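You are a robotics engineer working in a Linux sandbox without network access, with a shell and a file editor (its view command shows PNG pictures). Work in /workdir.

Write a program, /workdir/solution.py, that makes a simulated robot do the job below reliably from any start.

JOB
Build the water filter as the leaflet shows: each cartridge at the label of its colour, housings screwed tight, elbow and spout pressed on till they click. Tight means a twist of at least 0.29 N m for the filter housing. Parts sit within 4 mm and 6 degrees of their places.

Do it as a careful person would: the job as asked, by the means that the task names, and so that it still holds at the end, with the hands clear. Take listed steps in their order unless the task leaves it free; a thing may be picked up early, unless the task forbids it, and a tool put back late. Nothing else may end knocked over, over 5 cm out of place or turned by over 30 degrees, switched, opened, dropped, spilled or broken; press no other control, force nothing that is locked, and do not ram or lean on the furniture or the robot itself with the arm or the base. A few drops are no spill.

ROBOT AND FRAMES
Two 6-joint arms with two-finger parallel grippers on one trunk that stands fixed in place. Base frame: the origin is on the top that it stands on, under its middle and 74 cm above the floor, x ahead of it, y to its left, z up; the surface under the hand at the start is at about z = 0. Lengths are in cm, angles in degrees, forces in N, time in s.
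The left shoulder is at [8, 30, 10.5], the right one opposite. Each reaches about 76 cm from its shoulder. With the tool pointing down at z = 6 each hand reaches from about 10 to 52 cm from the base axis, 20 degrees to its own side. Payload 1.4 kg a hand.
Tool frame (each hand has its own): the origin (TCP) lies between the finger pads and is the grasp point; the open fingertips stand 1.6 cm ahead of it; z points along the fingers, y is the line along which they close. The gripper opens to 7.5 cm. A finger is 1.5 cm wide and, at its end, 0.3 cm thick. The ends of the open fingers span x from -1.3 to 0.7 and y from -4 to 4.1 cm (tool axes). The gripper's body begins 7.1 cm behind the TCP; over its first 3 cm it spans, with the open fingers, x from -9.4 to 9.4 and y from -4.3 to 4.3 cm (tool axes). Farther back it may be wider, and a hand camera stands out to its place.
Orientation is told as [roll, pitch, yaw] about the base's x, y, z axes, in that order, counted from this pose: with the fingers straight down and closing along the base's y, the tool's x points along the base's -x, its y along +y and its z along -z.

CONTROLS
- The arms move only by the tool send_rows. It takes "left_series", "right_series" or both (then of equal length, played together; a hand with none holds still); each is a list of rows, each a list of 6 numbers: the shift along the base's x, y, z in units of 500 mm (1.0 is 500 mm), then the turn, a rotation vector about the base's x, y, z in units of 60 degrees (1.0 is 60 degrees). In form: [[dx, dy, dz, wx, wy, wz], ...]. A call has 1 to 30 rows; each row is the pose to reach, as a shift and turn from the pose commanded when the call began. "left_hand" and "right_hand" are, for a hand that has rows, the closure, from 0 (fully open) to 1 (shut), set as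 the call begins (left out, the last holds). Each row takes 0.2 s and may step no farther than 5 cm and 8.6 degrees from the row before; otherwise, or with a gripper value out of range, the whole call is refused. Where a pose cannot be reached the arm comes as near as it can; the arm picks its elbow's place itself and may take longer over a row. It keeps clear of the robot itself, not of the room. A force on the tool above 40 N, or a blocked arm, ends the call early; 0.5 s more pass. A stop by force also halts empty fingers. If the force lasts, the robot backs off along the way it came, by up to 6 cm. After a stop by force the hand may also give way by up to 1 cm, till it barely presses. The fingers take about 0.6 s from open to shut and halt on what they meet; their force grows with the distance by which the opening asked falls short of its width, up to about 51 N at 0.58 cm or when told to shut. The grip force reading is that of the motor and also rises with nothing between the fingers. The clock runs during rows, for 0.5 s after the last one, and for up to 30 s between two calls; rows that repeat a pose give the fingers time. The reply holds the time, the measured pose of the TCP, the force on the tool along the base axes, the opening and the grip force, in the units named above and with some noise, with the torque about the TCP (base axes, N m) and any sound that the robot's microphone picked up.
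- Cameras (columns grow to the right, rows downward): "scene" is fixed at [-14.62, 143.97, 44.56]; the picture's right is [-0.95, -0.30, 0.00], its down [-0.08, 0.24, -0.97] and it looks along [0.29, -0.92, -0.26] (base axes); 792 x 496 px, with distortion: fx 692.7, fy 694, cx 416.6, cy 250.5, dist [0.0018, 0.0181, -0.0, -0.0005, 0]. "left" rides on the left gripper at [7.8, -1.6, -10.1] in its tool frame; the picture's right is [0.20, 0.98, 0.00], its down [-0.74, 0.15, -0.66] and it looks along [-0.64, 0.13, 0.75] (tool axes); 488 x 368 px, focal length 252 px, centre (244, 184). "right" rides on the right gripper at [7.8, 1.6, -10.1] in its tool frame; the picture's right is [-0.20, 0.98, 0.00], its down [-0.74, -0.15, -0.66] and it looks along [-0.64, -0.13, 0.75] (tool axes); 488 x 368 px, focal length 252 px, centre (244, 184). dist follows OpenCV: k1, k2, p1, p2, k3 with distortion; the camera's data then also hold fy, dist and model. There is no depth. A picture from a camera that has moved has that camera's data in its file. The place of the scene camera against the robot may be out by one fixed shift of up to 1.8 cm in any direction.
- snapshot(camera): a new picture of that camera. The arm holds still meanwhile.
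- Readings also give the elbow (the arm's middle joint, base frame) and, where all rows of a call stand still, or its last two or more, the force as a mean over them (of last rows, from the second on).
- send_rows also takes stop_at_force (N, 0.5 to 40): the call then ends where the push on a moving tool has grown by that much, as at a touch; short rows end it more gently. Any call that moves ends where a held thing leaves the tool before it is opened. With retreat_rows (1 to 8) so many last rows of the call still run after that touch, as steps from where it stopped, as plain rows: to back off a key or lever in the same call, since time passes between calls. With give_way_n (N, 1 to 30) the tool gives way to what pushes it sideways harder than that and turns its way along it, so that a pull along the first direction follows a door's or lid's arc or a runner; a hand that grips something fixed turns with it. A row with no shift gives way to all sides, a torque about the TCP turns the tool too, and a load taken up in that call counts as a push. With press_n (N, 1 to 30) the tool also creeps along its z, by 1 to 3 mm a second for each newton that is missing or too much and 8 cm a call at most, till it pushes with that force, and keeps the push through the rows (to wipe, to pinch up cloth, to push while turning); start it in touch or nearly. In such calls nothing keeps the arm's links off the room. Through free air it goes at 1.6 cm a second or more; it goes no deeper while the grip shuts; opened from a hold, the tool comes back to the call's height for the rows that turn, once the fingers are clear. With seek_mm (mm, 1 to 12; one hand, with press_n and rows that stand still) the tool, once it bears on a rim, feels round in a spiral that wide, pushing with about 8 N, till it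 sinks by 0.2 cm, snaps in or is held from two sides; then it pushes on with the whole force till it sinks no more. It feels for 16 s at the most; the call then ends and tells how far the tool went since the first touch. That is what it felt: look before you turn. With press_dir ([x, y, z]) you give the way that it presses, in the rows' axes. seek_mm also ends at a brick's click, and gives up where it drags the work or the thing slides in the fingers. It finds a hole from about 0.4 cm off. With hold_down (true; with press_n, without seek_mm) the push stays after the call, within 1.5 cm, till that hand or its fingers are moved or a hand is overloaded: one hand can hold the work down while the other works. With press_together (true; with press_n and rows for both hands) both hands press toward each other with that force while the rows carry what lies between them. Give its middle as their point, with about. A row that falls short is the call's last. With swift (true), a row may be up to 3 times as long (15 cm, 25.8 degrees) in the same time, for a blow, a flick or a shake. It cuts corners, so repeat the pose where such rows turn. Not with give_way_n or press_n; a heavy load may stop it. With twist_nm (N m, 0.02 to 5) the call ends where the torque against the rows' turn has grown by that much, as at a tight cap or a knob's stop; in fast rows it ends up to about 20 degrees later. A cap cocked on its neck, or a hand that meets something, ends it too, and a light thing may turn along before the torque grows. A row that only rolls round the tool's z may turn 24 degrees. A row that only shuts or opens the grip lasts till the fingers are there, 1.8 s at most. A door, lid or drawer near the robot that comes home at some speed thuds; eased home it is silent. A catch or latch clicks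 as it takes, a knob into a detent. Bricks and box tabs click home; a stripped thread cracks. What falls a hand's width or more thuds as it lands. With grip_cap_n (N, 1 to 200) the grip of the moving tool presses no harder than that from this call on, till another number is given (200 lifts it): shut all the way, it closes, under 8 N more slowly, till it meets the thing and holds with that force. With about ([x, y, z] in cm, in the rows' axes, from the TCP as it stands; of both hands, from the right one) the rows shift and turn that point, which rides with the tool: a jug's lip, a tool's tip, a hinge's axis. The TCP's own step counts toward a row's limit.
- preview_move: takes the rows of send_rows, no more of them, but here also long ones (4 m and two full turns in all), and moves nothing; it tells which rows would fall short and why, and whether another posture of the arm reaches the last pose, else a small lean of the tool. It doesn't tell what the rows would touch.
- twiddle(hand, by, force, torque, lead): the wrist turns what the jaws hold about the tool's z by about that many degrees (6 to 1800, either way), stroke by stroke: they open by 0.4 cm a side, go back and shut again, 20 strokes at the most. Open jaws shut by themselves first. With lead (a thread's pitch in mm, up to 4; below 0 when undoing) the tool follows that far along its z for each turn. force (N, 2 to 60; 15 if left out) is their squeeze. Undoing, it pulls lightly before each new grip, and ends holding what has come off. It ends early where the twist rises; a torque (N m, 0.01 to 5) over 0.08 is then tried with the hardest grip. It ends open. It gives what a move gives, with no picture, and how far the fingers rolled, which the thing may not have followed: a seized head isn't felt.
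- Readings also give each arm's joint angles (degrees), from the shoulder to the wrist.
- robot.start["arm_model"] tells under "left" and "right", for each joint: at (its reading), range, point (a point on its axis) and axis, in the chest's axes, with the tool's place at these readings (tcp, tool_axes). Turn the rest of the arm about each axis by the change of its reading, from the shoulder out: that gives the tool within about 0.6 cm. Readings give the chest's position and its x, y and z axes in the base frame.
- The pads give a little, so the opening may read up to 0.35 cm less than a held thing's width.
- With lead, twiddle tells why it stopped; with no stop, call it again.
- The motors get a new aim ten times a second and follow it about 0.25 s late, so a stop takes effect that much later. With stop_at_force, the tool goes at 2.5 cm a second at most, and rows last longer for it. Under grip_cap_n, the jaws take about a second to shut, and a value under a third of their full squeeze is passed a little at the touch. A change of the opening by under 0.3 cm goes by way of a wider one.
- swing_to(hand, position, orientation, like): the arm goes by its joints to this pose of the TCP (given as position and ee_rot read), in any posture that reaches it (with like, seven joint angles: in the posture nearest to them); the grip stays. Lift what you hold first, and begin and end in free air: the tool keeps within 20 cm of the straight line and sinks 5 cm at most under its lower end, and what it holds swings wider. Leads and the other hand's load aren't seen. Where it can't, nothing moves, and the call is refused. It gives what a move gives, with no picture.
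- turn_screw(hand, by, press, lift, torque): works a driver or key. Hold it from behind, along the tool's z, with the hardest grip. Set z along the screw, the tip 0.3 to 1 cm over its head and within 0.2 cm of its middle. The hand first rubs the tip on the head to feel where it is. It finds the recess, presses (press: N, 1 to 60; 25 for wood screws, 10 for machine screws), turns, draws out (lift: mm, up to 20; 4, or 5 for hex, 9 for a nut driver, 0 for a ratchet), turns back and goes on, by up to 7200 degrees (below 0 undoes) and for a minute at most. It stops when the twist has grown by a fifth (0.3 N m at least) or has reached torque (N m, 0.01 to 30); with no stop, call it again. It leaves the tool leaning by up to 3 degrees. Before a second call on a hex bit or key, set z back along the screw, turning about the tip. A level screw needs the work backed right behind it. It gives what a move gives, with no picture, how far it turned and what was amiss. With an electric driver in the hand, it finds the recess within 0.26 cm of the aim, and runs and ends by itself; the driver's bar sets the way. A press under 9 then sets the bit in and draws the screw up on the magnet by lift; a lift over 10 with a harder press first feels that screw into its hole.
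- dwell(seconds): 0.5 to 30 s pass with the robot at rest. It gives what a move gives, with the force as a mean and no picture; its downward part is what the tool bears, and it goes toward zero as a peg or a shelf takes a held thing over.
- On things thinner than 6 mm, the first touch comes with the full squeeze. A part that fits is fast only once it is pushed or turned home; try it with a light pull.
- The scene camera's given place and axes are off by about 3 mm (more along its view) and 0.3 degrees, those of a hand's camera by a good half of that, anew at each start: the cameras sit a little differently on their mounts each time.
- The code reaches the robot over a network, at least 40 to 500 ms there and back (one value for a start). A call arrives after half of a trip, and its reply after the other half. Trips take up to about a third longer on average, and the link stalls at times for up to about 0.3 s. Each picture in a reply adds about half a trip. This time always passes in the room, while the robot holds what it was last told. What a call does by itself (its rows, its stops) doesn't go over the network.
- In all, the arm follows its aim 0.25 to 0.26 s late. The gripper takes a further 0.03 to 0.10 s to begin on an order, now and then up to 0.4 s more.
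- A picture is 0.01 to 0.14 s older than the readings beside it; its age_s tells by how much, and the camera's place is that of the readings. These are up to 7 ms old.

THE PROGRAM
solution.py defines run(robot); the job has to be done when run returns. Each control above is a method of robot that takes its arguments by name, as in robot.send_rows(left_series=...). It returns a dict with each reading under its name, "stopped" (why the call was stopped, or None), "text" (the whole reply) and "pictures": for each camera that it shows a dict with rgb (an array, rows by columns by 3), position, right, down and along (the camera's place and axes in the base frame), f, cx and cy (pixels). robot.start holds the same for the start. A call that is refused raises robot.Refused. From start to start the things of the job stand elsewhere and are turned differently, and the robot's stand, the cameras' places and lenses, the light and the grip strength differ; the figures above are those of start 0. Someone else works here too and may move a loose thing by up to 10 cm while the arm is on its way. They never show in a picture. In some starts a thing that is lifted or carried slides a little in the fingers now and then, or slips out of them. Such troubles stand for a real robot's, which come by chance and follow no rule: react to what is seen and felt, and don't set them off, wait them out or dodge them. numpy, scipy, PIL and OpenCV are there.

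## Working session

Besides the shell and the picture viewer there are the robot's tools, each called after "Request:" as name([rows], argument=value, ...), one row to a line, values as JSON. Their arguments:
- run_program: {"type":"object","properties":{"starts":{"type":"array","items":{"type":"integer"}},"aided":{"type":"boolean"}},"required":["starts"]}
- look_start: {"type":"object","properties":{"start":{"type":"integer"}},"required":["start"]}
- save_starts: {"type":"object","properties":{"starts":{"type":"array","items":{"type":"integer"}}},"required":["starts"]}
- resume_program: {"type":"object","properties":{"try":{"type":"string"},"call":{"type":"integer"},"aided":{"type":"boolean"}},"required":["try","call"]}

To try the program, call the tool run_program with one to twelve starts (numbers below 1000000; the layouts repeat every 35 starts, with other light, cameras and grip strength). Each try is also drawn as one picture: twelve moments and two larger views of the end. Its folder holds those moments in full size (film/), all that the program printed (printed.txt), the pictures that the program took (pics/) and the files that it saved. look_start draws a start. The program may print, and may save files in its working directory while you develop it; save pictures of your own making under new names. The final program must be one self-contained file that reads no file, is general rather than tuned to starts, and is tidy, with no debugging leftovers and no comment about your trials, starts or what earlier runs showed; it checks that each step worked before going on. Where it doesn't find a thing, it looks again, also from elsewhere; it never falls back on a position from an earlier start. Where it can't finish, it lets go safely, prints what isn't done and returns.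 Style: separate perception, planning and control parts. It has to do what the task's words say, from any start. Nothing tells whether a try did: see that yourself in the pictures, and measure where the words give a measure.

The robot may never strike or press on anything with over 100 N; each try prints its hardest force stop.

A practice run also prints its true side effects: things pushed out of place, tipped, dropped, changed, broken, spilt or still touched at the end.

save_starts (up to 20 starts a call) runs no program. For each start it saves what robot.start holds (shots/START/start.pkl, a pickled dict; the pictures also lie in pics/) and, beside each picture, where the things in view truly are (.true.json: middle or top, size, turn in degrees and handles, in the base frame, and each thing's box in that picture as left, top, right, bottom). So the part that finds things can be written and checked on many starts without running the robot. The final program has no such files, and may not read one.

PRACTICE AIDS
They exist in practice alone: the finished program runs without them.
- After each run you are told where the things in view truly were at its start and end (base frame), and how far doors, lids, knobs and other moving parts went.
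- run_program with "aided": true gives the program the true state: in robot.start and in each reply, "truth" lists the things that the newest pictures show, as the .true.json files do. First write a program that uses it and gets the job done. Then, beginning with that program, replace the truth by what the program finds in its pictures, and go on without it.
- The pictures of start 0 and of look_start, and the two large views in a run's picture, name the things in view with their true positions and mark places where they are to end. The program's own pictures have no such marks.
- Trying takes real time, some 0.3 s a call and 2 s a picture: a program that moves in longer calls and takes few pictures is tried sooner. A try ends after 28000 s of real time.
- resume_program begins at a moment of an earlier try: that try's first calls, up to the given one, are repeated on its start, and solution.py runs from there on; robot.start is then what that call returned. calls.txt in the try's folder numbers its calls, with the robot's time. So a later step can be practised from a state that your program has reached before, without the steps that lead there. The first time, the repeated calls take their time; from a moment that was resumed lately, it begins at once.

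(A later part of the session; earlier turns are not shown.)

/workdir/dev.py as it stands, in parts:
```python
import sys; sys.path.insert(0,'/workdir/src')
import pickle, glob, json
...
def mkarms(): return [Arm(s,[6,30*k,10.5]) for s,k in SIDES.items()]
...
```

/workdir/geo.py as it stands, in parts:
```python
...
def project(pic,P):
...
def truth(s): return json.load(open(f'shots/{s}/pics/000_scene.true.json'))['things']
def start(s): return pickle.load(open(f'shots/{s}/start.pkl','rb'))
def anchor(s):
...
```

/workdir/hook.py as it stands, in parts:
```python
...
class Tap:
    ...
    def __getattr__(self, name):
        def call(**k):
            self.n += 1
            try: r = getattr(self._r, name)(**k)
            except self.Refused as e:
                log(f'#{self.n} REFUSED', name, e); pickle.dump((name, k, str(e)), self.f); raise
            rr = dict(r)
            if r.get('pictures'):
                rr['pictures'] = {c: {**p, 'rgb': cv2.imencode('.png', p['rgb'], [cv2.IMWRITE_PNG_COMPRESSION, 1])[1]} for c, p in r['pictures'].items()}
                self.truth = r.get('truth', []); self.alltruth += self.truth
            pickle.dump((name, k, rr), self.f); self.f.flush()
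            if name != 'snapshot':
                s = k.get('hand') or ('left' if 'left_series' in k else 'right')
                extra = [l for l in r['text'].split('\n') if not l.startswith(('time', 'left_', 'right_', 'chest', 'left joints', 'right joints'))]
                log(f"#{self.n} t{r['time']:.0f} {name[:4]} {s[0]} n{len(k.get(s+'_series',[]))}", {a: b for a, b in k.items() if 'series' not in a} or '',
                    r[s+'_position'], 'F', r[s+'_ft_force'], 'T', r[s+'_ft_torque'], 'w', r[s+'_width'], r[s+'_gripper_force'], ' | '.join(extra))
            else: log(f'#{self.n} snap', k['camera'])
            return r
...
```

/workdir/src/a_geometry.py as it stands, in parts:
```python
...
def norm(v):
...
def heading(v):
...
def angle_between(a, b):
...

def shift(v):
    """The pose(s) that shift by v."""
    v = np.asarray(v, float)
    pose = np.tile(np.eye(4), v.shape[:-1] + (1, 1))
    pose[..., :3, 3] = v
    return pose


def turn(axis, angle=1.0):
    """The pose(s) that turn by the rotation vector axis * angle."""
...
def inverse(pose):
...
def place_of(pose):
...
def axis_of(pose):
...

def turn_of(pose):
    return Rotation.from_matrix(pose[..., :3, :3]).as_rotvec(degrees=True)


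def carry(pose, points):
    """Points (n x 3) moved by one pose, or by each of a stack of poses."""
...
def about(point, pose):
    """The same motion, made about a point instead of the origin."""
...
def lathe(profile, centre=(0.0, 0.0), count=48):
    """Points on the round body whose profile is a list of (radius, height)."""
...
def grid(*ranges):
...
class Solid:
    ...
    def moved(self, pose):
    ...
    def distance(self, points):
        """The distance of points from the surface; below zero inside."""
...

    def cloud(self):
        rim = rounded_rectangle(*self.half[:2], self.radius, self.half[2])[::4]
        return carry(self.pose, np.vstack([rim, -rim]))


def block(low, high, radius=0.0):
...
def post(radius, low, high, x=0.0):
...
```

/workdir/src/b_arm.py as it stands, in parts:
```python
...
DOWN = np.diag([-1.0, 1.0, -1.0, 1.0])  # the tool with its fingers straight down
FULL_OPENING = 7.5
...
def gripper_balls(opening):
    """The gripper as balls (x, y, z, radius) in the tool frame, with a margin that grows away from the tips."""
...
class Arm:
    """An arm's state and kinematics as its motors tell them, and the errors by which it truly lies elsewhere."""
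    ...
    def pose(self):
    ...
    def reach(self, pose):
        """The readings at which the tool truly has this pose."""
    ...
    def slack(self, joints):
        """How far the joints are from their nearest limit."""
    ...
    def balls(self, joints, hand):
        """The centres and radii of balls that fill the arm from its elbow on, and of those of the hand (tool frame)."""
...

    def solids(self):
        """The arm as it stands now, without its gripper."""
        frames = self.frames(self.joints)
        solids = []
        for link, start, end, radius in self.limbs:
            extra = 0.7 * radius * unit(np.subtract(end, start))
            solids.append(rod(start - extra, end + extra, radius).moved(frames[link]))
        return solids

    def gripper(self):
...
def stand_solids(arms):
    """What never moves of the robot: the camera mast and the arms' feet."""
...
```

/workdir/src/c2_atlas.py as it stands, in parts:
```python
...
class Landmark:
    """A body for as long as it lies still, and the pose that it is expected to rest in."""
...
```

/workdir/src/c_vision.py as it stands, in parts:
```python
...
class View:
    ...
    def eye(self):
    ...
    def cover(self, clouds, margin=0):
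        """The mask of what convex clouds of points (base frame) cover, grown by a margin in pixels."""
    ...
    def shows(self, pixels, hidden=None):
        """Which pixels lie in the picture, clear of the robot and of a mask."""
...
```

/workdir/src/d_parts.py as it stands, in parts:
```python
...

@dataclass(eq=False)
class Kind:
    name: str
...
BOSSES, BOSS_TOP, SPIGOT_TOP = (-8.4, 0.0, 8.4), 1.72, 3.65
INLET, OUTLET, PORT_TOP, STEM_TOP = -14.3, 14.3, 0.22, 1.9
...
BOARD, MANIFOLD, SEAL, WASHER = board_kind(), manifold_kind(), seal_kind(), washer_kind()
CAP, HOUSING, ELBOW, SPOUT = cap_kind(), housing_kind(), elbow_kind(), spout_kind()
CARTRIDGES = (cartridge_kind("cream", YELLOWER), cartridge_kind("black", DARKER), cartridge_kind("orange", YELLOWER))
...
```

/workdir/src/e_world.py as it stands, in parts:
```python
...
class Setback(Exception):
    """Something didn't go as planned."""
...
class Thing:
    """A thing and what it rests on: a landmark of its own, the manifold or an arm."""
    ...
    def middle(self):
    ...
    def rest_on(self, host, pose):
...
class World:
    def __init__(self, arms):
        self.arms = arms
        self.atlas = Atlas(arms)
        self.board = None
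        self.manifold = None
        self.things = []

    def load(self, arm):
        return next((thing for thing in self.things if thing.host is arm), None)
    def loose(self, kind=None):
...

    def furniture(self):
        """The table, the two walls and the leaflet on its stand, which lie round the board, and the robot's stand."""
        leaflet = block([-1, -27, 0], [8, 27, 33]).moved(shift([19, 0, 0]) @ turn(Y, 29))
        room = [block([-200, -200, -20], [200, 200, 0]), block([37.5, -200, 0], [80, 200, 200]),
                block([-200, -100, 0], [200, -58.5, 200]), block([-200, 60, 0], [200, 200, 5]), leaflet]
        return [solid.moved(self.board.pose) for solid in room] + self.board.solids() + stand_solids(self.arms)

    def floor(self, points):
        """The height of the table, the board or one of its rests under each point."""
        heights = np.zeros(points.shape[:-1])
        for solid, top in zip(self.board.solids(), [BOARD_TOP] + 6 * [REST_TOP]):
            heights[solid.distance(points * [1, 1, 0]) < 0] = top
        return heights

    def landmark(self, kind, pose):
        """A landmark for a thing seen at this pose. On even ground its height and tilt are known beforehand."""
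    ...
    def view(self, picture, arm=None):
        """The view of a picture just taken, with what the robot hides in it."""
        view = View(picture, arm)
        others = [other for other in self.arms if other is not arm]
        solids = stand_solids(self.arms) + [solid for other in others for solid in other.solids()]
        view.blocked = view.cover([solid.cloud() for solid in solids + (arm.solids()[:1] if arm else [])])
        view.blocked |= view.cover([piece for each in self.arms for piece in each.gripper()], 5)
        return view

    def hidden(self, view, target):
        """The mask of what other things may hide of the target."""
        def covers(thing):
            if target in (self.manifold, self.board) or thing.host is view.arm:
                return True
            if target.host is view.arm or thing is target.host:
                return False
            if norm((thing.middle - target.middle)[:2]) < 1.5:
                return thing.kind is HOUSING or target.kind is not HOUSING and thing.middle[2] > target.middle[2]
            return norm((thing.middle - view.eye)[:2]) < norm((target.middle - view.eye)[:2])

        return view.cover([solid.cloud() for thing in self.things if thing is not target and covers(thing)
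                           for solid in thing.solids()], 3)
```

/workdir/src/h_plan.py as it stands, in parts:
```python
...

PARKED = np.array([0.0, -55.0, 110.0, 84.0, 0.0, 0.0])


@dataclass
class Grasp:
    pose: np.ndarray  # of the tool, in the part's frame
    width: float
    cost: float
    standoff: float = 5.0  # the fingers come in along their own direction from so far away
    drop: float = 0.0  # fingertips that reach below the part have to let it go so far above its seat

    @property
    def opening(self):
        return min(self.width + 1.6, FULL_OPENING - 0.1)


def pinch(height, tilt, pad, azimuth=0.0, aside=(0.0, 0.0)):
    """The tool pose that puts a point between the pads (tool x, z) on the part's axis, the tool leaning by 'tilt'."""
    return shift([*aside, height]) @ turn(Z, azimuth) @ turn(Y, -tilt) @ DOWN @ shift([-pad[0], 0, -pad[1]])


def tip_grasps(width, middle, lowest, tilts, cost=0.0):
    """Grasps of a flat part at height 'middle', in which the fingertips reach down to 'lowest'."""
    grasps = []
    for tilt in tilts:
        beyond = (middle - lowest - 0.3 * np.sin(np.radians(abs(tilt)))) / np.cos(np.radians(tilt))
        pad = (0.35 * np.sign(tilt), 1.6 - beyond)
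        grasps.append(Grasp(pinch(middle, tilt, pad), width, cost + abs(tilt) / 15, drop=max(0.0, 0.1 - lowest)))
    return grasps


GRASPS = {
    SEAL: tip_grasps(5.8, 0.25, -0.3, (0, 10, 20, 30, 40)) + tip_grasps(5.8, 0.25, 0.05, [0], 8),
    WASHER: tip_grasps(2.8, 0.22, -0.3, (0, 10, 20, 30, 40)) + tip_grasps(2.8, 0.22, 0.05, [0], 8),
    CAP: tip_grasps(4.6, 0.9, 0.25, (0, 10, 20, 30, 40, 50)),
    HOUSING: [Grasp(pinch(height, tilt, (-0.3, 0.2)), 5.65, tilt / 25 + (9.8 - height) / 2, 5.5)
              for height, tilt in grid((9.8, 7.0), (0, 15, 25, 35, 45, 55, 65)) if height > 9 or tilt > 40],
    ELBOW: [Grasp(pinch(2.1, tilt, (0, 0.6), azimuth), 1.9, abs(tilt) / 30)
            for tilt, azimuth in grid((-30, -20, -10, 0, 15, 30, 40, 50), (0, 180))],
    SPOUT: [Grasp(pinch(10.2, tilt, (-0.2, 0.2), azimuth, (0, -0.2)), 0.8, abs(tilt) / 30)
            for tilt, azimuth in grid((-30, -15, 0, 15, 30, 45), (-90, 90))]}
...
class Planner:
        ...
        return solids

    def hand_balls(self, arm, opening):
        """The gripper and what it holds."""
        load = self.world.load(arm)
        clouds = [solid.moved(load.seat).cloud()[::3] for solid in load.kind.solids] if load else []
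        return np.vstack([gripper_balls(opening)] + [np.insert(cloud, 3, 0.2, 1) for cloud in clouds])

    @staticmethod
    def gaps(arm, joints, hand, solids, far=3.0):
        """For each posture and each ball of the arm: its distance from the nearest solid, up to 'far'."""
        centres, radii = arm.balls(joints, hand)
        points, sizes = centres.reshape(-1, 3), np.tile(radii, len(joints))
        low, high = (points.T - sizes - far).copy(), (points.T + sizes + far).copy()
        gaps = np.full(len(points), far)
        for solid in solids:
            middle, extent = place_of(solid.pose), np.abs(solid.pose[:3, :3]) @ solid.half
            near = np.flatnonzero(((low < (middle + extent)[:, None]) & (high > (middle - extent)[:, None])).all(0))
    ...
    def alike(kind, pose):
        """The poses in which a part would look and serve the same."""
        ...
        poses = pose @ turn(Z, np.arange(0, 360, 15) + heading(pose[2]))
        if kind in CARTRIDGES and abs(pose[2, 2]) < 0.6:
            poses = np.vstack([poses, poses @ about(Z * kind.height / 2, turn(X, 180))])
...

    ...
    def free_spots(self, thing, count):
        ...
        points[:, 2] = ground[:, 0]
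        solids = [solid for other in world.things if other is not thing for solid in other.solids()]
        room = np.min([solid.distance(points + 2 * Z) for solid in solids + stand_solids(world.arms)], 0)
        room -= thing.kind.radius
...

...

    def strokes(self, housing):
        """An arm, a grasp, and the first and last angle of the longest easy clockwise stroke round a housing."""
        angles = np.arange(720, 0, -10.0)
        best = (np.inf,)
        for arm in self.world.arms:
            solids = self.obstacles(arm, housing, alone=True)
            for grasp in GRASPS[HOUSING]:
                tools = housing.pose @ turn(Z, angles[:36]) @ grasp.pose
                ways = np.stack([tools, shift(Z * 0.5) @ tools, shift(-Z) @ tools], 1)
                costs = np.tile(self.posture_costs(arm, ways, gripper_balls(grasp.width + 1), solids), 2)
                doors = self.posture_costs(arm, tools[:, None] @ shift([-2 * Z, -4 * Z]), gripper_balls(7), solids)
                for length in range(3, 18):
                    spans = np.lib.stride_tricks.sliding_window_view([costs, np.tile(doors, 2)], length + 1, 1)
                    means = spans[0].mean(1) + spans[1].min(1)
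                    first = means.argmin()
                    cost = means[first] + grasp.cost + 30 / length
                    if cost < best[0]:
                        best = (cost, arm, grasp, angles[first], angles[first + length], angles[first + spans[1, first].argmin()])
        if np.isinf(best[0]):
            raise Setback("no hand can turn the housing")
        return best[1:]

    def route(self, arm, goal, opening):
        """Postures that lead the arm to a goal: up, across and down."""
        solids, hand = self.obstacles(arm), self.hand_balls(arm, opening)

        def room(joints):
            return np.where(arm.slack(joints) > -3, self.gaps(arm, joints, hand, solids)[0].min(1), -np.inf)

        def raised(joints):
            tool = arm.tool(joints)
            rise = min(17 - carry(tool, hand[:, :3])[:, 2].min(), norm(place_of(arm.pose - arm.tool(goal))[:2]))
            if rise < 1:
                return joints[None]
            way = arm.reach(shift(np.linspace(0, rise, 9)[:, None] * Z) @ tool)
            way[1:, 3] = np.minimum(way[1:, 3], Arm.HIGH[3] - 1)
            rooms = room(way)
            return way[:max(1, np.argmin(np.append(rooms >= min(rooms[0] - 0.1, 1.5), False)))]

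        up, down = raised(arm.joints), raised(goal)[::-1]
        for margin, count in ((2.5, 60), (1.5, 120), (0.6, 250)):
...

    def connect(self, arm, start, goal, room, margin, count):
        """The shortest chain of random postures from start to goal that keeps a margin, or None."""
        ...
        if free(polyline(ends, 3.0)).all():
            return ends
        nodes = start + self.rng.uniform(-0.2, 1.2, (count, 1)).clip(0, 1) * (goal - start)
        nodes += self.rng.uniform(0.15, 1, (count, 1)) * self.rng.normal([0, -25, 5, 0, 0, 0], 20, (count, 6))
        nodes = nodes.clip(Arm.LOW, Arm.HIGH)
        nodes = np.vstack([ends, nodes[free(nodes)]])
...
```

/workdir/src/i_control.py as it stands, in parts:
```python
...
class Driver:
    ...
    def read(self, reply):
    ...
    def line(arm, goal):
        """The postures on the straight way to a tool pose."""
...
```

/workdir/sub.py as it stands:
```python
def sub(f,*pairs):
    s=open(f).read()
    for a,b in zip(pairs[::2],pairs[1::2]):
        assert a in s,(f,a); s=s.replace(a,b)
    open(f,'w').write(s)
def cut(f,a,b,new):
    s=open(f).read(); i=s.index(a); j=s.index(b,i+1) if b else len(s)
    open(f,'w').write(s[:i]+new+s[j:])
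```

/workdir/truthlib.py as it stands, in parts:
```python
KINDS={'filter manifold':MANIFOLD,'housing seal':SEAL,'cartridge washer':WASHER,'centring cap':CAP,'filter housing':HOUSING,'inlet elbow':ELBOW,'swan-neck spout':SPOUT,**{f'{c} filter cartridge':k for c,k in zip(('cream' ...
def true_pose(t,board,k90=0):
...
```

```bash
cd /workdir && cp -r src src_v1 && cat > /tmp/e.py <<'EOF'
import sys; sys.path.insert(0,'/workdir')
from sub import *
cut('src/d_parts.py','@dataclass(eq=False)\nclass Step',None,'''THREAD_PITCH, TIGHT_FOOT = 0.25, 0.5


@dataclass(eq=False)
class Step:
    """A part's seat on the manifold, how far above it the part begins to slide on, and how far the step has got."""
    kind: Kind
    place: str
    seat: np.ndarray
    entry: float
    part: object = None
    clicked: bool = False
    tight: bool = False

    @property
    def done(self):
        return self.part is not None and (self.tight or self.kind is not HOUSING)


def leaflet():
    """The stages of the leaflet in their order, each a list of steps that may be taken in any order."""
    def row(kinds, foot, top):
        return [Step(kind, f"station {i + 1}", shift([x, 0, foot]), top - foot)
                for i, (kind, x) in enumerate(zip(kinds, BOSSES))]

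    return [row(3 * [SEAL], 0.0, BOSS_TOP), row(3 * [WASHER], 1.78, SPIGOT_TOP), row(CARTRIDGES, 2.26, SPIGOT_TOP),
            row(3 * [CAP], 9.5, 10.3), row(3 * [HOUSING], 1.15, 11.3),
            [Step(ELBOW, "IN", shift([INLET, 0, 0.3]), STEM_TOP - 0.3)],
            [Step(SPOUT, "OUT", shift([OUTLET, 0, 0.3]), STEM_TOP - 0.3)]]
''')
cut('src/h_plan.py','PARKED =','    def strokes(','''PARKED = np.array([0.0, -55.0, 110.0, 84.0, 0.0, 0.0])
LIFT = 2.5  # a part is raised and lowered straight by so much
HOVER = 2.0  # and brought to so far above where it begins to slide on


@dataclass(eq=False)
class Grasp:
    pose: np.ndarray  # of the tool, in the part's frame
    width: float
    cost: float
    exact: bool = True  # fit to mount the part, not only to put it elsewhere
    drop: float = 0.0  # fingertips that reach below the part have to let it go so far above its seat
    standoff: float = 5.0  # the fingers come in along their own direction from so far away

    @property
    def opening(self):
        return min(self.width + 1.6, FULL_OPENING - 0.1)


def pinch(height, tilt, pad, azimuth=0.0, aside=(0.0, 0.0)):
    """The tool pose that puts a point between the pads (tool x, z) on the part's axis, the tool leaning by 'tilt'."""
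    return shift([*aside, height]) @ turn(Z, azimuth) @ turn(Y, -tilt) @ DOWN @ shift([-pad[0], 0, -pad[1]])


def tip_grasps(width, middle, lowest, tilts, cost=0.0):
    """Grasps of a flat part at height 'middle', in which the fingertips reach down to 'lowest'."""
    grasps = []
    for tilt in tilts:
        beyond = (middle - lowest - 0.3 * np.sin(np.radians(abs(tilt)))) / np.cos(np.radians(tilt))
        pad = (0.35 * np.sign(tilt), 1.6 - beyond)
        grasps.append(Grasp(pinch(middle, tilt, pad), width, cost + abs(tilt) / 15, drop=max(0.0, 0.1 - lowest)))
    return grasps


def barrel_grasps(kind, easy_tilt):
    """Grasps of a tall round part: near its top end and, to stand it up, from the side."""
    top, width = kind.height - 1.55, 2 * kind.radius
    grasps = [Grasp(pinch(top, tilt, (-0.3, 0.2)), width, tilt / easy_tilt) for tilt in (0, 12, 24, 35, 45)]
    return grasps + [Grasp(pinch(height, tilt, (0, 0.6)), width, 4, exact=False)
                     for height, tilt in grid((top, kind.height * 0.62), (-105, -90, -75, -60, -45, 45, 60, 75, 90))]


def elbow_grasps():
    across = [Grasp(pinch(2.1, tilt, (0, 0.6), azimuth), 1.9, abs(tilt) / 30)
              for tilt, azimuth in grid((-30, -20, -10, 0, 15, 30, 40), (0, 180))]
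    return across + [Grasp(pinch(2.35, tilt, (0, 0.6), azimuth, (-0.68, 0)), 3.3, 3, exact=False)
                     for tilt, azimuth in grid((0, 15, 30), (-90, 90))]


def spout_grasps():
    neck = [Grasp(pinch(10.2, tilt, (-0.2, 0.2), azimuth, (0, -0.2)), 0.8, abs(tilt) / 30)
            for tilt, azimuth in grid((-45, -30, -15, 0, 15, 30, 45), (-90, 90))]
    return neck + [Grasp(pinch(5.0, 58, (0, 0.7), azimuth), 0.8, 4, exact=False) for azimuth in range(-180, 1, 20)]


RING_TILTS = (0, 10, 20, 30, 40)
GRASPS = {SEAL: tip_grasps(5.8, 0.25, -0.3, RING_TILTS) + tip_grasps(5.8, 0.25, 0.02, RING_TILTS, 8),
          WASHER: tip_grasps(2.8, 0.22, -0.3, RING_TILTS) + tip_grasps(2.8, 0.22, 0.02, RING_TILTS, 8),
          CAP: tip_grasps(4.6, 0.9, 0.25, range(0, 46, 9)), HOUSING: barrel_grasps(HOUSING, 25),
          ELBOW: elbow_grasps(), SPOUT: spout_grasps(), **{kind: barrel_grasps(kind, 15) for kind in CARTRIDGES}}


@dataclass
class Holds:
    """For each arm and grasp: the cost of holding a thing at some place, and the best of its like poses there."""
    costs: np.ndarray
    poses: np.ndarray
    rise: float


@dataclass
class Move:
    """An arm, its grasp, and a thing's pose where it is taken and where it is left: in a step's seat, or loose."""
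    thing: Thing
    arm: Arm
    grasp: Grasp
    source: np.ndarray
    target: np.ndarray
    cost: float
    step: Step = None


def joint_distance(a, b):
    return norm((a - b) * [1, 1, 0.8, 0.5, 0.5, 0.4])


def cheapest(moves):
    return min((move for move in moves if move and np.isfinite(move.cost)), key=lambda move: move.cost, default=None)


def alike(kind, pose):
    """The poses in which a part would look and serve the same."""
    if not kind.round:
        return pose[None]
    poses = pose @ turn(Z, np.arange(0, 360, 15) + heading(pose[2]))
    if kind in CARTRIDGES and lying(pose):
        poses = np.vstack([poses, poses @ about(Z * kind.height / 2, turn(X, 180))])
    return poses


def ways(tools, standoff, rise):
    """For each tool pose: itself, and the poses on its way in and on its way up."""
    return np.stack([tools, tools @ shift(-Z * standoff / 2), tools @ shift(-Z * standoff),
                     shift(Z * rise / 2) @ tools, shift(Z * rise) @ tools], -3)


class Planner:
    def __init__(self, world):
        self.world = world
        self.rng = np.random.default_rng(0)

    # ---- What is clear and in reach ----

    def obstacles(self, arm, ignore=(), alone=False):
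        """All that an arm must keep off; 'alone' counts on the other arm to be parked."""
        solids = self.world.furniture()
        for thing in self.world.things:
            if thing not in ignore and thing.host is not arm:
                solids += thing.solids()
        for other in self.world.arms:
            if other is not arm:
                joints = PARKED if alone else other.joints
                solids += other.solids(joints) + [block([-9.4, -6, -9], [1, 6, 1.6]).moved(other.tool(joints))]
        return solids

    def hand_balls(self, arm, opening):
        """The gripper and what it holds."""
        load = self.world.load(arm)
        clouds = [solid.moved(load.seat).cloud()[::3] for solid in load.kind.solids] if load else []
        return np.vstack([gripper_balls(opening)] + [np.insert(cloud, 3, 0.2, 1) for cloud in clouds])

    @staticmethod
    def gaps(arm, joints, hand, solids, far=3.0):
        """For each posture and each ball of the arm: its distance from the nearest solid, up to 'far'."""
        centres, radii = arm.balls(joints, hand)
        points, sizes = centres.reshape(-1, 3), np.tile(radii, len(joints))
        low, high = (points.T - sizes - far).copy(), (points.T + sizes + far).copy()
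        lowest, highest = low.min(1), high.max(1)
        gaps = np.full(len(points), far)
        for solid in solids:
            least, most = solid.bounds()
            if np.all((lowest < most) & (highest > least)):
                near = np.flatnonzero(((low < most[:, None]) & (high > least[:, None])).all(0))
                gaps[near] = np.minimum(gaps[near], solid.distance(points[near]) - sizes[near])
        return gaps.reshape(len(joints), len(radii)), radii

    def room(self, arm, joints, hand, solids):
        """How far each posture keeps from all solids; minus infinity if it is out of reach."""
        return np.where(arm.slack(joints) > -3, self.gaps(arm, joints, hand, solids)[0].min(1), -np.inf)

    def posture_costs(self, arm, tools, hand, solids):
        """The cost of each series of tool poses (series x poses); infinite if one is out of reach or not clear."""
        costs = np.full(len(tools), np.inf)
        able = np.flatnonzero(arm.slack(arm.reach(tools[:, 0])) > 0)
        if len(able):
            joints = arm.reach(tools[able])
            fine = (arm.slack(joints).min(1) > 0) & (self.gaps(arm, joints[:, 0], hand, solids, 0.1)[0].min(1) > 0)
            able, joints = able[fine], joints[fine]
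        if len(able):
            gaps, radii = self.gaps(arm, joints.reshape(-1, 6), hand, solids)
            gaps = gaps.reshape(len(able), -1, len(radii)).min(1)
            tight = np.clip(1 - gaps / (0.3 + 0.5 * radii), 0, 1)[:, radii > 0.5].max(1)
            elbow, lean, roll = joints[:, 0, [2, 4, 5]].T
            stretch = np.maximum(0, 60 - elbow) / 20 + (roll / 110) ** 2 + (lean / 60) ** 2
            strain = np.maximum(0, 1 - arm.slack(joints).min(1) / 3)
            costs[able] = np.where(gaps.min(1) > 0, 3 * tight + stretch + strain, np.inf)
        return costs

    def holds(self, thing, pose, ignore=(), rise=LIFT, leaving=True):
        grasps, poses = GRASPS[thing.kind], alike(thing.kind, pose)
        tools = np.array([ways(shift(Z * grasp.drop * leaving) @ poses @ grasp.pose, grasp.standoff, rise)
                          for grasp in grasps])
        slant = np.abs(tools[:, :, 0, 2, 1])
        costs = np.full((len(self.world.arms), *slant.shape), np.inf)
        for arm, own in zip(self.world.arms, costs):
            solids = self.obstacles(arm, (thing, *ignore), alone=True)
            for width, opening in {(grasp.width, grasp.opening) for grasp in grasps}:
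                chosen = np.array([[grasp.width == width] for grasp in grasps]) & (slant < 0.55)
                shut = width if leaving else width * thing.kind.squeezed
                if chosen.any():
                    hand = np.vstack([gripper_balls(opening), gripper_balls(shut)])
                    own[chosen] = self.posture_costs(arm, tools[chosen], hand, solids) + 4 * slant[chosen]
        return Holds(costs.min(2), poses[costs.argmin(2)], rise)

    # ---- Which thing goes where next, and by which grasp ----

    def link(self, thing, source, target, step=None):
        """The best move between two holds."""
        grasps = GRASPS[thing.kind]
        costs = source.costs + target.costs + [grasp.cost if grasp.exact or not step else np.inf for grasp in grasps]
        a, g = np.unravel_index(costs.argmin(), costs.shape)
        return Move(thing, self.world.arms[a], grasps[g], source.poses[a, g], target.poses[a, g], costs[a, g], step)

    def at_source(self, thing, ignore=()):
        return self.holds(thing, thing.pose, ignore, leaving=False)

    def at_seat(self, thing, step, ignore=()):
        return self.holds(thing, self.world.manifold.pose @ step.seat, ignore, step.entry + HOVER)

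    def next_move(self, steps):
        """A move that brings one of these steps nearer: straight to the seat, by a detour, or by making room."""
        pairs = [(thing, step) for step in steps for thing in self.world.loose(step.kind)]
        sources = {thing: self.at_source(thing) for thing in dict(pairs)}
        for step in steps:
            things = self.world.loose(step.kind)
            seat = things and self.at_seat(things[0], step)
            move = cheapest(self.link(thing, sources[thing], seat, step) for thing in things)
            if move:
                return move
        for plan, (thing, step) in itertools.product((self.detour, self.clearing), pairs):
            move = plan(thing, step)
            if move:
                return move
        return None

    def free_spots(self, thing, radius, count, keep_off=()):
        """Places on even ground, clear of other things and in easy reach, where a thing can be put down."""
        world = self.world
        points = np.vstack([thing.middle * [1, 1, 0], grid(np.arange(14, 52, 2), np.arange(-64, 65, 2), [0])])
        ground = world.floor(points[:, None] + lathe([(radius + 1, 0), (radius / 2, 0)]))
        points[:, 2] = ground[:, 0]
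        solids = [solid for other in world.things if other is not thing for solid in other.solids()]
        room = np.min([solid.distance(points + 2 * Z) for solid in (*solids, *world.fixtures(), *keep_off)], 0) - radius
        ranges = np.sort([norm((points - arm.base)[:, :2]) for arm in world.arms], 0)
        costs = np.maximum(9 - room, 0) + np.abs(ranges[0] - 30) / 4 + ranges[1] / 15 + norm(points - thing.middle) / 20
        costs[(room < 2.5) | (np.ptp(ground, axis=1) > 0)] = np.inf
        spots = []
        while len(spots) < count and np.isfinite(costs.min()):
            spots.append(points[costs.argmin()])
            costs[norm(points - spots[-1]) < 9] = np.inf
        return spots

    def stops(self, thing, keep_off=()):
        """Batches of poses in which a thing could be put down on its way, the simplest first."""
        kind = thing.kind
        for spot in self.free_spots(thing, kind.radius, 8, keep_off):
            yield shift(spot) @ turn(Z, [0] if kind.round else np.arange(0, 360, 30))
        if lying(thing.pose):
            laid = shift(-thing.middle * [1, 1, 0] - Z * self.world.floor(thing.middle)) @ thing.pose
            for spot in self.free_spots(thing, kind.height / 2, 4, keep_off):
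                yield shift(spot) @ turn(Z, np.arange(0, 180 if kind in CARTRIDGES else 360, 30)) @ laid

    def detour(self, thing, step, ignore=()):
        """The first move of the best way to a seat on which the thing may be put down and taken anew."""
        nodes = [self.at_source(thing, ignore), self.at_seat(thing, step, ignore)]
        if any(np.isinf(node.costs).all() for node in nodes):
            return None
        for count, poses in enumerate(self.stops(thing)):
            nodes += [self.holds(thing, pose) for pose in poses]
            links = [[self.link(thing, a, b, step if b is nodes[1] else None) for b in nodes] for a in nodes]
            costs = np.array([[link.cost + 3 for link in row] for row in links])
            following = dijkstra(costs.T, indices=1, return_predecessors=True)[1][0]
            if following > 0 and count > 1:
                return links[0][following]
        return None

    def clearing(self, thing, step):
        """A move that takes another loose thing out of the way of this one."""
        others = sorted((other for other in self.world.loose() if other is not thing),
                        key=lambda other: norm(other.middle - thing.middle) - other.kind.height)
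        for ignore in [[other] for other in others[:3]] + [others]:
            wish = self.detour(thing, step, ignore)
            if not wish:
                continue
            tools = ways(np.array([wish.source, wish.target]) @ wish.grasp.pose, wish.grasp.standoff, LIFT)
            joints, hand = wish.arm.reach(tools.reshape(-1, 4, 4)), gripper_balls(wish.grasp.opening)
            needed = [post(4, 0, 20).moved(shift(point * [1, 1, 0]))
                      for point in carry(tools[:, 0], [[0, 0, 0], [8, 0, -14], [-5, 0, -18]]).reshape(-1, 3)]
            for other in ignore:
                if self.room(wish.arm, joints, hand, other.solids()).min() < 0:
                    source = self.at_source(other)
                    move = cheapest(self.link(other, source, self.holds(other, pose))
                                    for poses in self.stops(other, needed) for pose in poses)
                    if move:
                        return move
        return None

''')
cut('src/h_plan.py','    def strokes(','    def connect(','''    def strokes(self, housing):
        """An arm, a grasp, the first and last angle of a long clockwise stroke round a housing, and one to come in at."""
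        angles = np.arange(720, 0, -10.0)
        best = (np.inf,)
        for arm, grasp in itertools.product(self.world.arms, GRASPS[HOUSING]):
            if not grasp.exact:
                continue
            solids = self.obstacles(arm, [housing], alone=True)
            tools = housing.pose @ turn(Z, angles[:36]) @ grasp.pose
            heights = shift([0 * Z, 0.5 * Z, -Z]) @ tools[:, None]
            costs = self.posture_costs(arm, heights, gripper_balls(grasp.width + 1.2), solids)
            doors = self.posture_costs(arm, tools[:, None] @ shift([-2 * Z, -4 * Z]), gripper_balls(7), solids)
            for length in range(3, 18):
                spans = np.lib.stride_tricks.sliding_window_view(np.tile([costs, doors], 2), length + 1, 1)
                means = spans[0].mean(1) + spans[1].min(1)
                first = means.argmin()
                cost = means[first] + grasp.cost + 50 / length
                if cost < best[0]:
                    best = (cost, arm, grasp, *angles[[first, first + length, first + spans[1, first].argmin()]])
        if np.isinf(best[0]):
            raise Setback("no hand can turn the housing")
        return best[1:]

    # ---- Ways through free air ----

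    def lead_in(self, arm, tool, grasp):
        """The posture farthest back along the fingers from which the hand can come straight in."""
        joints = arm.reach(tool @ shift(-Z * np.linspace(grasp.standoff, 12, 8)[:, None]))
        joints[:, 3] = np.where(joints[:, 3] < Arm.HIGH[3] + 5, np.minimum(joints[:, 3], Arm.HIGH[3]), joints[:, 3])
        rooms = self.room(arm, joints, gripper_balls(grasp.opening), self.obstacles(arm))
        return joints[max(0, leading(rooms >= min(rooms[0] - 0.1, 1.5)) - 1)]

    def route(self, arm, goal, opening):
        """Postures that lead the arm to a goal: up, across and down. A load is carried no higher than it has to be."""
        solids, hand = self.obstacles(arm), self.hand_balls(arm, opening)

        def room(joints):
            return self.room(arm, joints, hand, solids)

        def raised(joints, height):
            tool = arm.tool(joints)
            rise = min(height - carry(tool, hand[:, :3])[:, 2].min(), norm(place_of(arm.pose - arm.tool(goal))[:2]))
            if rise < 1:
                return joints[None]
            way = arm.reach(shift(np.linspace(0, rise, 9)[:, None] * Z) @ tool)
            way[1:, 3] = np.minimum(way[1:, 3], Arm.HIGH[3] - 1)
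            rooms = room(way)
            return way[:max(1, leading(rooms >= min(rooms[0] - 0.1, 1.5)))]

        tries = [(9.5, 2.5, 0), (13, 2.5, 0)] if self.world.load(arm) else []
        for height, margin, count in tries + [(17, 2.5, 60), (17, 1.5, 120), (17, 0.6, 250)]:
            up, down = raised(arm.joints, height), raised(goal, height)[::-1]
            across = self.connect(arm, up[-1], down[0], room, margin, count)
            if across is not None:
                return np.vstack([up, across, down])
        raise Setback("no clear way for the arm")

''')
sub('src/h_plan.py','''            return ends
        nodes = start''','''            return ends
        if not count:
            return None
        nodes = start''', '''    rise: float

''','\n','poses[costs.argmin(2)], rise)','poses[costs.argmin(2)])')
cut('src/h_plan.py','    @staticmethod\n    def visibility',None,'''    # ---- Where to look from ----

    @staticmethod
    def visibility(view, joints, points, hidden=None):
        """How well the camera of a hand's view would show each point from each posture, from 0 to 1."""
        cameras = view.arm.tool(joints) @ view.arm.mount
        as_now = carry(view.pose @ inverse(cameras), points)
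        return view.shows(view.project(as_now), hidden) * np.clip((62 - norm(as_now - view.eye)) / 30, 0, 1)

    def vantage(self, view, tool):
        """The posture nearest to a tool pose from which the manifold shows past the fingers and their load."""
        arm, manifold = view.arm, self.world.manifold
        offsets = grid(range(-12, 13, 3), range(-12, 13, 3), (0, 3, 6))
        joints = arm.reach(shift(offsets) @ tool)
        points = carry(manifold.pose, grid(np.linspace(-16, 16, 17), (-5, -2, 2, 5), [0]))
        share = self.visibility(view, joints, points, self.world.hidden_by_load(view)).mean(1)
        rooms = self.room(arm, joints, self.hand_balls(arm, arm.opening), self.obstacles(arm))
        costs = norm(offsets) + 80 * np.maximum(0, 0.35 - share)
        return joints[np.argmin(np.where((rooms > 2) & (arm.slack(joints) > 0) | ~offsets.any(1), costs, np.inf))]

    def lookouts(self, views, count, focus=None):
        """For the arm of each view, postures from which the cameras cover the table, or the part round a focus."""
        points = carry(self.world.board.pose, grid(np.arange(-36, 34, 4), np.arange(-52, 59, 4), [2.5]))
        points = points[np.min([solid.distance(points) for solid in self.world.fixtures()], 0) > 1]
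        wanted = np.ones(len(points)) if focus is None else np.exp(-(norm((points - focus)[:, :2]) / 14) ** 2)
        postures = np.array([[yaw, shoulder, elbow, 84, lean, roll]
                             for yaw, lean, roll in grid(range(-84, 85, 14), (-20, 0, 20), range(-110, 111, 55))
                             for shoulder, elbow in ((-45, 120), (-25, 100), (-5, 85), (15, 62))])
        postures[:, 0] += self.rng.uniform(-5, 5)
        choices, chosen = {}, {view.arm: [] for view in views}
        for view in views:
            solids = self.obstacles(view.arm, alone=True)
            clear = postures[self.room(view.arm, postures, gripper_balls(0), solids) > 2.5]
            choices[view.arm] = clear, self.visibility(view, clear, points) * self.rng.uniform(0.9, 1, (len(clear), 1))
        for _, (arm, (clear, quality)) in itertools.product(range(count), choices.items()):
            novelty = np.min([joint_distance(clear, other) / 50 for other in chosen[arm]] + [np.ones(len(clear))], 0)
            best = np.argmax(quality @ wanted * novelty)
            chosen[arm].append(clear[best])
            wanted *= 1 - 0.6 * quality[best]
        return {arm: min(itertools.permutations(stops),
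                         key=lambda order: joint_distance(np.array(order), [arm.joints, *order[:-1]]).sum())
                for arm, stops in chosen.items()}
''')
sub('src/a_geometry.py','''    def cloud(self):''','''    def bounds(self):
        extent = np.abs(self.pose[:3, :3]) @ self.half
        return place_of(self.pose) - extent, place_of(self.pose) + extent

    def cloud(self):''','''def shift(v):''','''def leading(flags):
    """How many of the flags hold before the first that doesn't."""
    return int(np.argmin(np.append(flags, False)))


def shift(v):''','''def turn_of(pose):''','''def lying(pose):
    return abs(pose[2, 2]) < 0.6


def turn_of(pose):''')
sub('src/b_arm.py','''    def solids(self):
        """The arm as it stands now, without its gripper."""
        frames = self.frames(self.joints)''','''    def solids(self, joints):
        """The arm without its gripper."""
        frames = self.frames(joints)''')
sub('src/e_world.py','other.solids()]\n        view.blocked','other.solids(other.joints)]\n        view.blocked','arm.solids()[:1]','arm.solids(arm.joints)[:1]','abs(pose[2, 2]) < 0.6','lying(pose)',
'''        self.things = []
''','''        self.things = []
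        self.uncharted = []  # space in which things may stand that haven't been seen
''','''    def hidden(self, view, target):''','''    def hidden_by_load(self, view):
        load = self.load(view.arm)
        tool = view.arm.tool(view.joints)
        return view.cover([solid.moved(tool @ load.seat).cloud() for solid in load.kind.solids] if load else [], 3)

    def hidden(self, view, target):''')
cut('src/e_world.py','    def furniture','    def floor','''    def fixtures(self):
        """The walls, the table's edges and the leaflet on its stand, which lie round the board, and the robot's stand."""
        stand = block([-1, -27, 0], [8, 27, 33]).moved(shift([19, 0, 0]) @ turn(Y, 29))
        room = [block([37.5, -200, 0], [80, 200, 200]), block([-200, -100, 0], [200, -58.5, 200]),
                block([-200, 60, 0], [200, 200, 5]), stand]
        return [solid.moved(self.board.pose) for solid in room] + stand_solids(self.arms)

    def furniture(self):
        return [block([-200, -200, -20], [200, 200, 0])] + self.board.solids() + self.fixtures() + self.uncharted

''')
sub('truthlib.py','k90=0','k90=1')
EOF
python /tmp/e.py && cat > tplan.py <<'EOF'
from dev import *
import geo,time
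exec(open('truthlib.py').read())
def mkworld(s):
    rng=np.random.default_rng(s); s%=35
    W=World(mkarms()); x0,y0=geo.anchor(s); B=shift([x0-9.5,y0,0]); W.board=Thing(BOARD,Landmark(B,B,np.eye(6)))
    T=[t for t in geo.truth(s) if t['name'] in KINDS and KINDS[t['name']] not in (ELBOW,SPOUT)]
    def add(t):
        k=KINDS[t['name']]; th=Thing(k,W.landmark(k,true_pose(t,B[:3,3])))
        if k in (ELBOW,SPOUT):
            P=np.vstack([x.cloud() for x in th.solids()])
            if min(x.distance(P).min() for x in W.fixtures()+[x for o in W.things for x in o.solids()])<1.5: return False
        W.things.append(th)
        if k is MANIFOLD: W.manifold=th
        return True
    for t in T: add(t)
    while not add(dict(name='inlet elbow',centre=[x0+rng.uniform(-4,5.5),y0+rng.uniform(10,17),2.4],yaw=rng.uniform(-180,180),tilt=0)): pass
    while not add(dict(name='swan-neck spout',centre=[x0+rng.uniform(-3,4),y0-rng.uniform(13,21),7.05],yaw=rng.uniform(-180,180),tilt=0)): pass
    for a in W.arms: a.joints=PARKED.copy(); a.errors=rng.normal(0,Arm.ERROR_SPREAD*.6)
    return W
def nm(k): return k.name[:2] if k not in CARTRIDGES else 'C'+k.name[0]
def sim(s):
    W=mkworld(s); P=Planner(W); o=[]; t0=time.time()
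    for stage in leaflet():
        for it in range(12):
            todo=[st for st in stage if not st.part]
            if not todo: break
            m=P.next_move(todo)
            if not m or it==11:
                st=todo[0]; L=W.loose(st.kind)
                if L:
                    th=L[0]; o.append(f"{nm(st.kind).upper()}!!"+('src' if np.isinf(P.at_source(th).costs).all() else '')+('dst' if np.isinf(P.at_seat(th,st).costs).all() else '')+('loop' if m else '')+f"{th.middle[:2].round()}y{heading(th.pose[:,0]):.0f}")
                else: th=Thing(st.kind,W.manifold,st.seat); W.things.append(th)
                th.host,th.seat=W.manifold,st.seat; st.part=th; continue
            th,a=m.thing,m.arm; tilt=np.degrees(np.arctan2(-m.grasp.pose[2,0],-m.grasp.pose[2,2]))
            if not m.step or m.cost>9: o.append(f"{nm(th.kind)}:{a.side[0]}{tilt:.0f}/{m.cost:.0f}"+('' if m.step else f">{m.target[0,3]:.0f},{m.target[1,3]:.0f}"+'L'*int(lying(m.target))))
            try:
                for b in W.arms:
                    if b is not a: P.route(b,PARKED,7); b.joints=PARKED.copy()
                P.route(a,P.lead_in(a,m.source@m.grasp.pose,m.grasp),m.grasp.opening)
                a.joints=a.reach(shift(Z*2.5)@m.source@m.grasp.pose); th.host,th.seat=a,inverse(m.grasp.pose)
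                P.route(a,a.reach(shift(Z*(m.step.entry+2 if m.step else 2.5))@m.target@m.grasp.pose),m.grasp.width)
            except Setback as e: o.append('NOROUTE'+nm(th.kind))
            a.joints=a.reach(m.target@m.grasp.pose@shift(-Z*m.grasp.standoff))
            if m.step:
                th.host,th.seat=W.manifold,m.step.seat; m.step.part=th
                if th.kind is HOUSING:
                    try:
                        a,g,a0,a1,_=P.strokes(th)
                        if a0-a1<120: o.append(f"[{a.side[0]}{angle_between(axis_of(g.pose),-Z):.0f} {a0-a1:.0f}]")
                    except Setback: o.append('[NONE!!]')
            else: th.rest_on(W.landmark(th.kind,m.target),m.target)
    print(s,f'{time.time()-t0:.0f}s',' '.join(o),flush=True)
if __name__=='__main__':
  for s in map(int,sys.argv[1:]): sim(s)
EOF
export OMP_NUM_THREADS=1 OPENBLAS_NUM_THREADS=1; (timeout 550 python tplan.py $(seq 0 2 34) > /tmp/a.txt 2>&1 & timeout 550 python tplan.py $(seq 1 2 33) > /tmp/b.txt 2>&1; wait); sort -n /tmp/a.txt /tmp/b.txt
```

```text
0 4s Cb:l-60/6>30,48 ca:r18/3>16,6 el:l-0/4>16,2 sp:r15/1>16,-2
1 2s CA!!src[ 59. -20.]y168
2 4s Cc:l-60/6>14,58 el:l-0/1>16,-2 SP!!dst[41. -2.]y82
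3 2s 
4 3s HO!!src[ 55. -14.]y-179 el:l15/1>34,44
5 4s Cb:l-60/6>32,44 HO!!dst[ 25. -20.]y134 el:l15/2>30,-12 SP!!dst[40.  1.]y-162
6 3s sp:l58/6>16,-2
7 5s wa:r-0/9 Cb:l60/6>14,8 el:l15/2>16,2 sp:r15/1>16,8 sp:l-0/1>16,2
8 3s CB!!src[56. 41.]y74
9 3s el:l15/2>36,34 sp:r15/2>16,-2
10 4s Cc:l60/6>32,44 Cb:l60/6>32,44 el:l15/1>38,26
11 5s Cc:l60/5>36,28 ho:r24/2>16,8 el:l15/4>36,24 sp:l58/7>16,-2
12 2s 
13 3s sp:r15/1>30,-12
14 3s Cb:l60/6>32,44 sp:r58/5>34,-22
15 3s Cb:l-60/6>14,60 sp:r58/5>30,-12
16 2s Co:l-45/7>26,52
17 3s ca:r-0/3>16,-2 el:l30/4>32,14
18 3s Co:l60/5>16,2 sp:r-0/3>16,-2
19 2s 
20 4s HO!!src[ 62. -10.]y-167 el:l-0/1>14,8 sp:l58/6>16,-2
21 3s Cc:l-45/6>24,42 Co:l-60/6>30,48 CB!!src[52. 39.]y-175
22 4s ca:r36/6>26,-8 ho:r12/1>30,-12 el:l15/1>30,-12 sp:r45/4>30,-12
23 4s ca:r-0/1>16,-2 CA!!src[ 57. -10.]y-157 el:l-0/1>16,2 sp:r15/1>16,-2
24 4s Cb:l-60/6>32,44 el:l-0/1>32,44 sp:l30/2>30,-12 sp:r-0/1>14,-10
25 5s Cb:l-60/6>30,54 Co:l60/5>16,58 ca:r-0/1>16,-2 el:l15/1>16,2 sp:r15/1>16,-2
26 3s el:r-0/4>24,6 sp:r15/3>16,-2
27 3s Cc:l-60/6>32,44 CA!!src[ 57. -10.]y123 el:l-0/1>16,2
28 2s wa:l40/12 CA!!src[62. -9.]y-45
29 3s ca:r-0/1>16,6 el:l-0/4>16,2
30 3s Cb:l45/5>32,46 ho:r60/5>36,-20
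31 2s 
32 5s Cc:l-60/6>30,48 Co:l60/5>14,60 sp:l15/1>32,44 el:l-0/1>18,-8 sp:l30/3>30,-12
33 3s el:l-0/1>16,2
34 2s Cb:l-60/6>30,48
```

```bash
cd /workdir && cat > t13.py <<'EOF'
from dev import *
import geo
ims=[]
for s in map(int,sys.argv[1:]):
    pic=geo.start(s)['pictures']['scene']; x0,y0=geo.anchor(s)
    F=shift([x0-9.5+19,y0,0])@turn(Y,29)
    us=np.arange(32,-32,-.2); vs=np.arange(38,-6,-.2)
    P=np.stack([np.zeros((len(vs),len(us))),*np.meshgrid(us,vs)],-1)
    uv,d=geo.project(pic,carry(F,P.reshape(-1,3)).reshape(P.shape))
    im=cv2.remap(pic['rgb'],uv.astype(np.float32),None,cv2.INTER_CUBIC)
    for u in (-21,21): cv2.line(im,(int((32-u)/.2),0),(int((32-u)/.2),20),(255,0,0))
    for v in (0,30): cv2.line(im,(0,int((38-v)/.2)),(20,int((38-v)/.2)),(255,0,0))
    cv2.putText(im,str(s),(5,30),0,.6,(0,255,0),2); ims.append(im)
cv2.imwrite('v/a.png',np.vstack([np.hstack(ims[i:i+4]) for i in range(0,len(ims),4)])[...,::-1])
EOF
python t13.py 1 4 8 20 21 23 27 28 34 11 12 18 36 39 33 30
```

```text
(no output)
```

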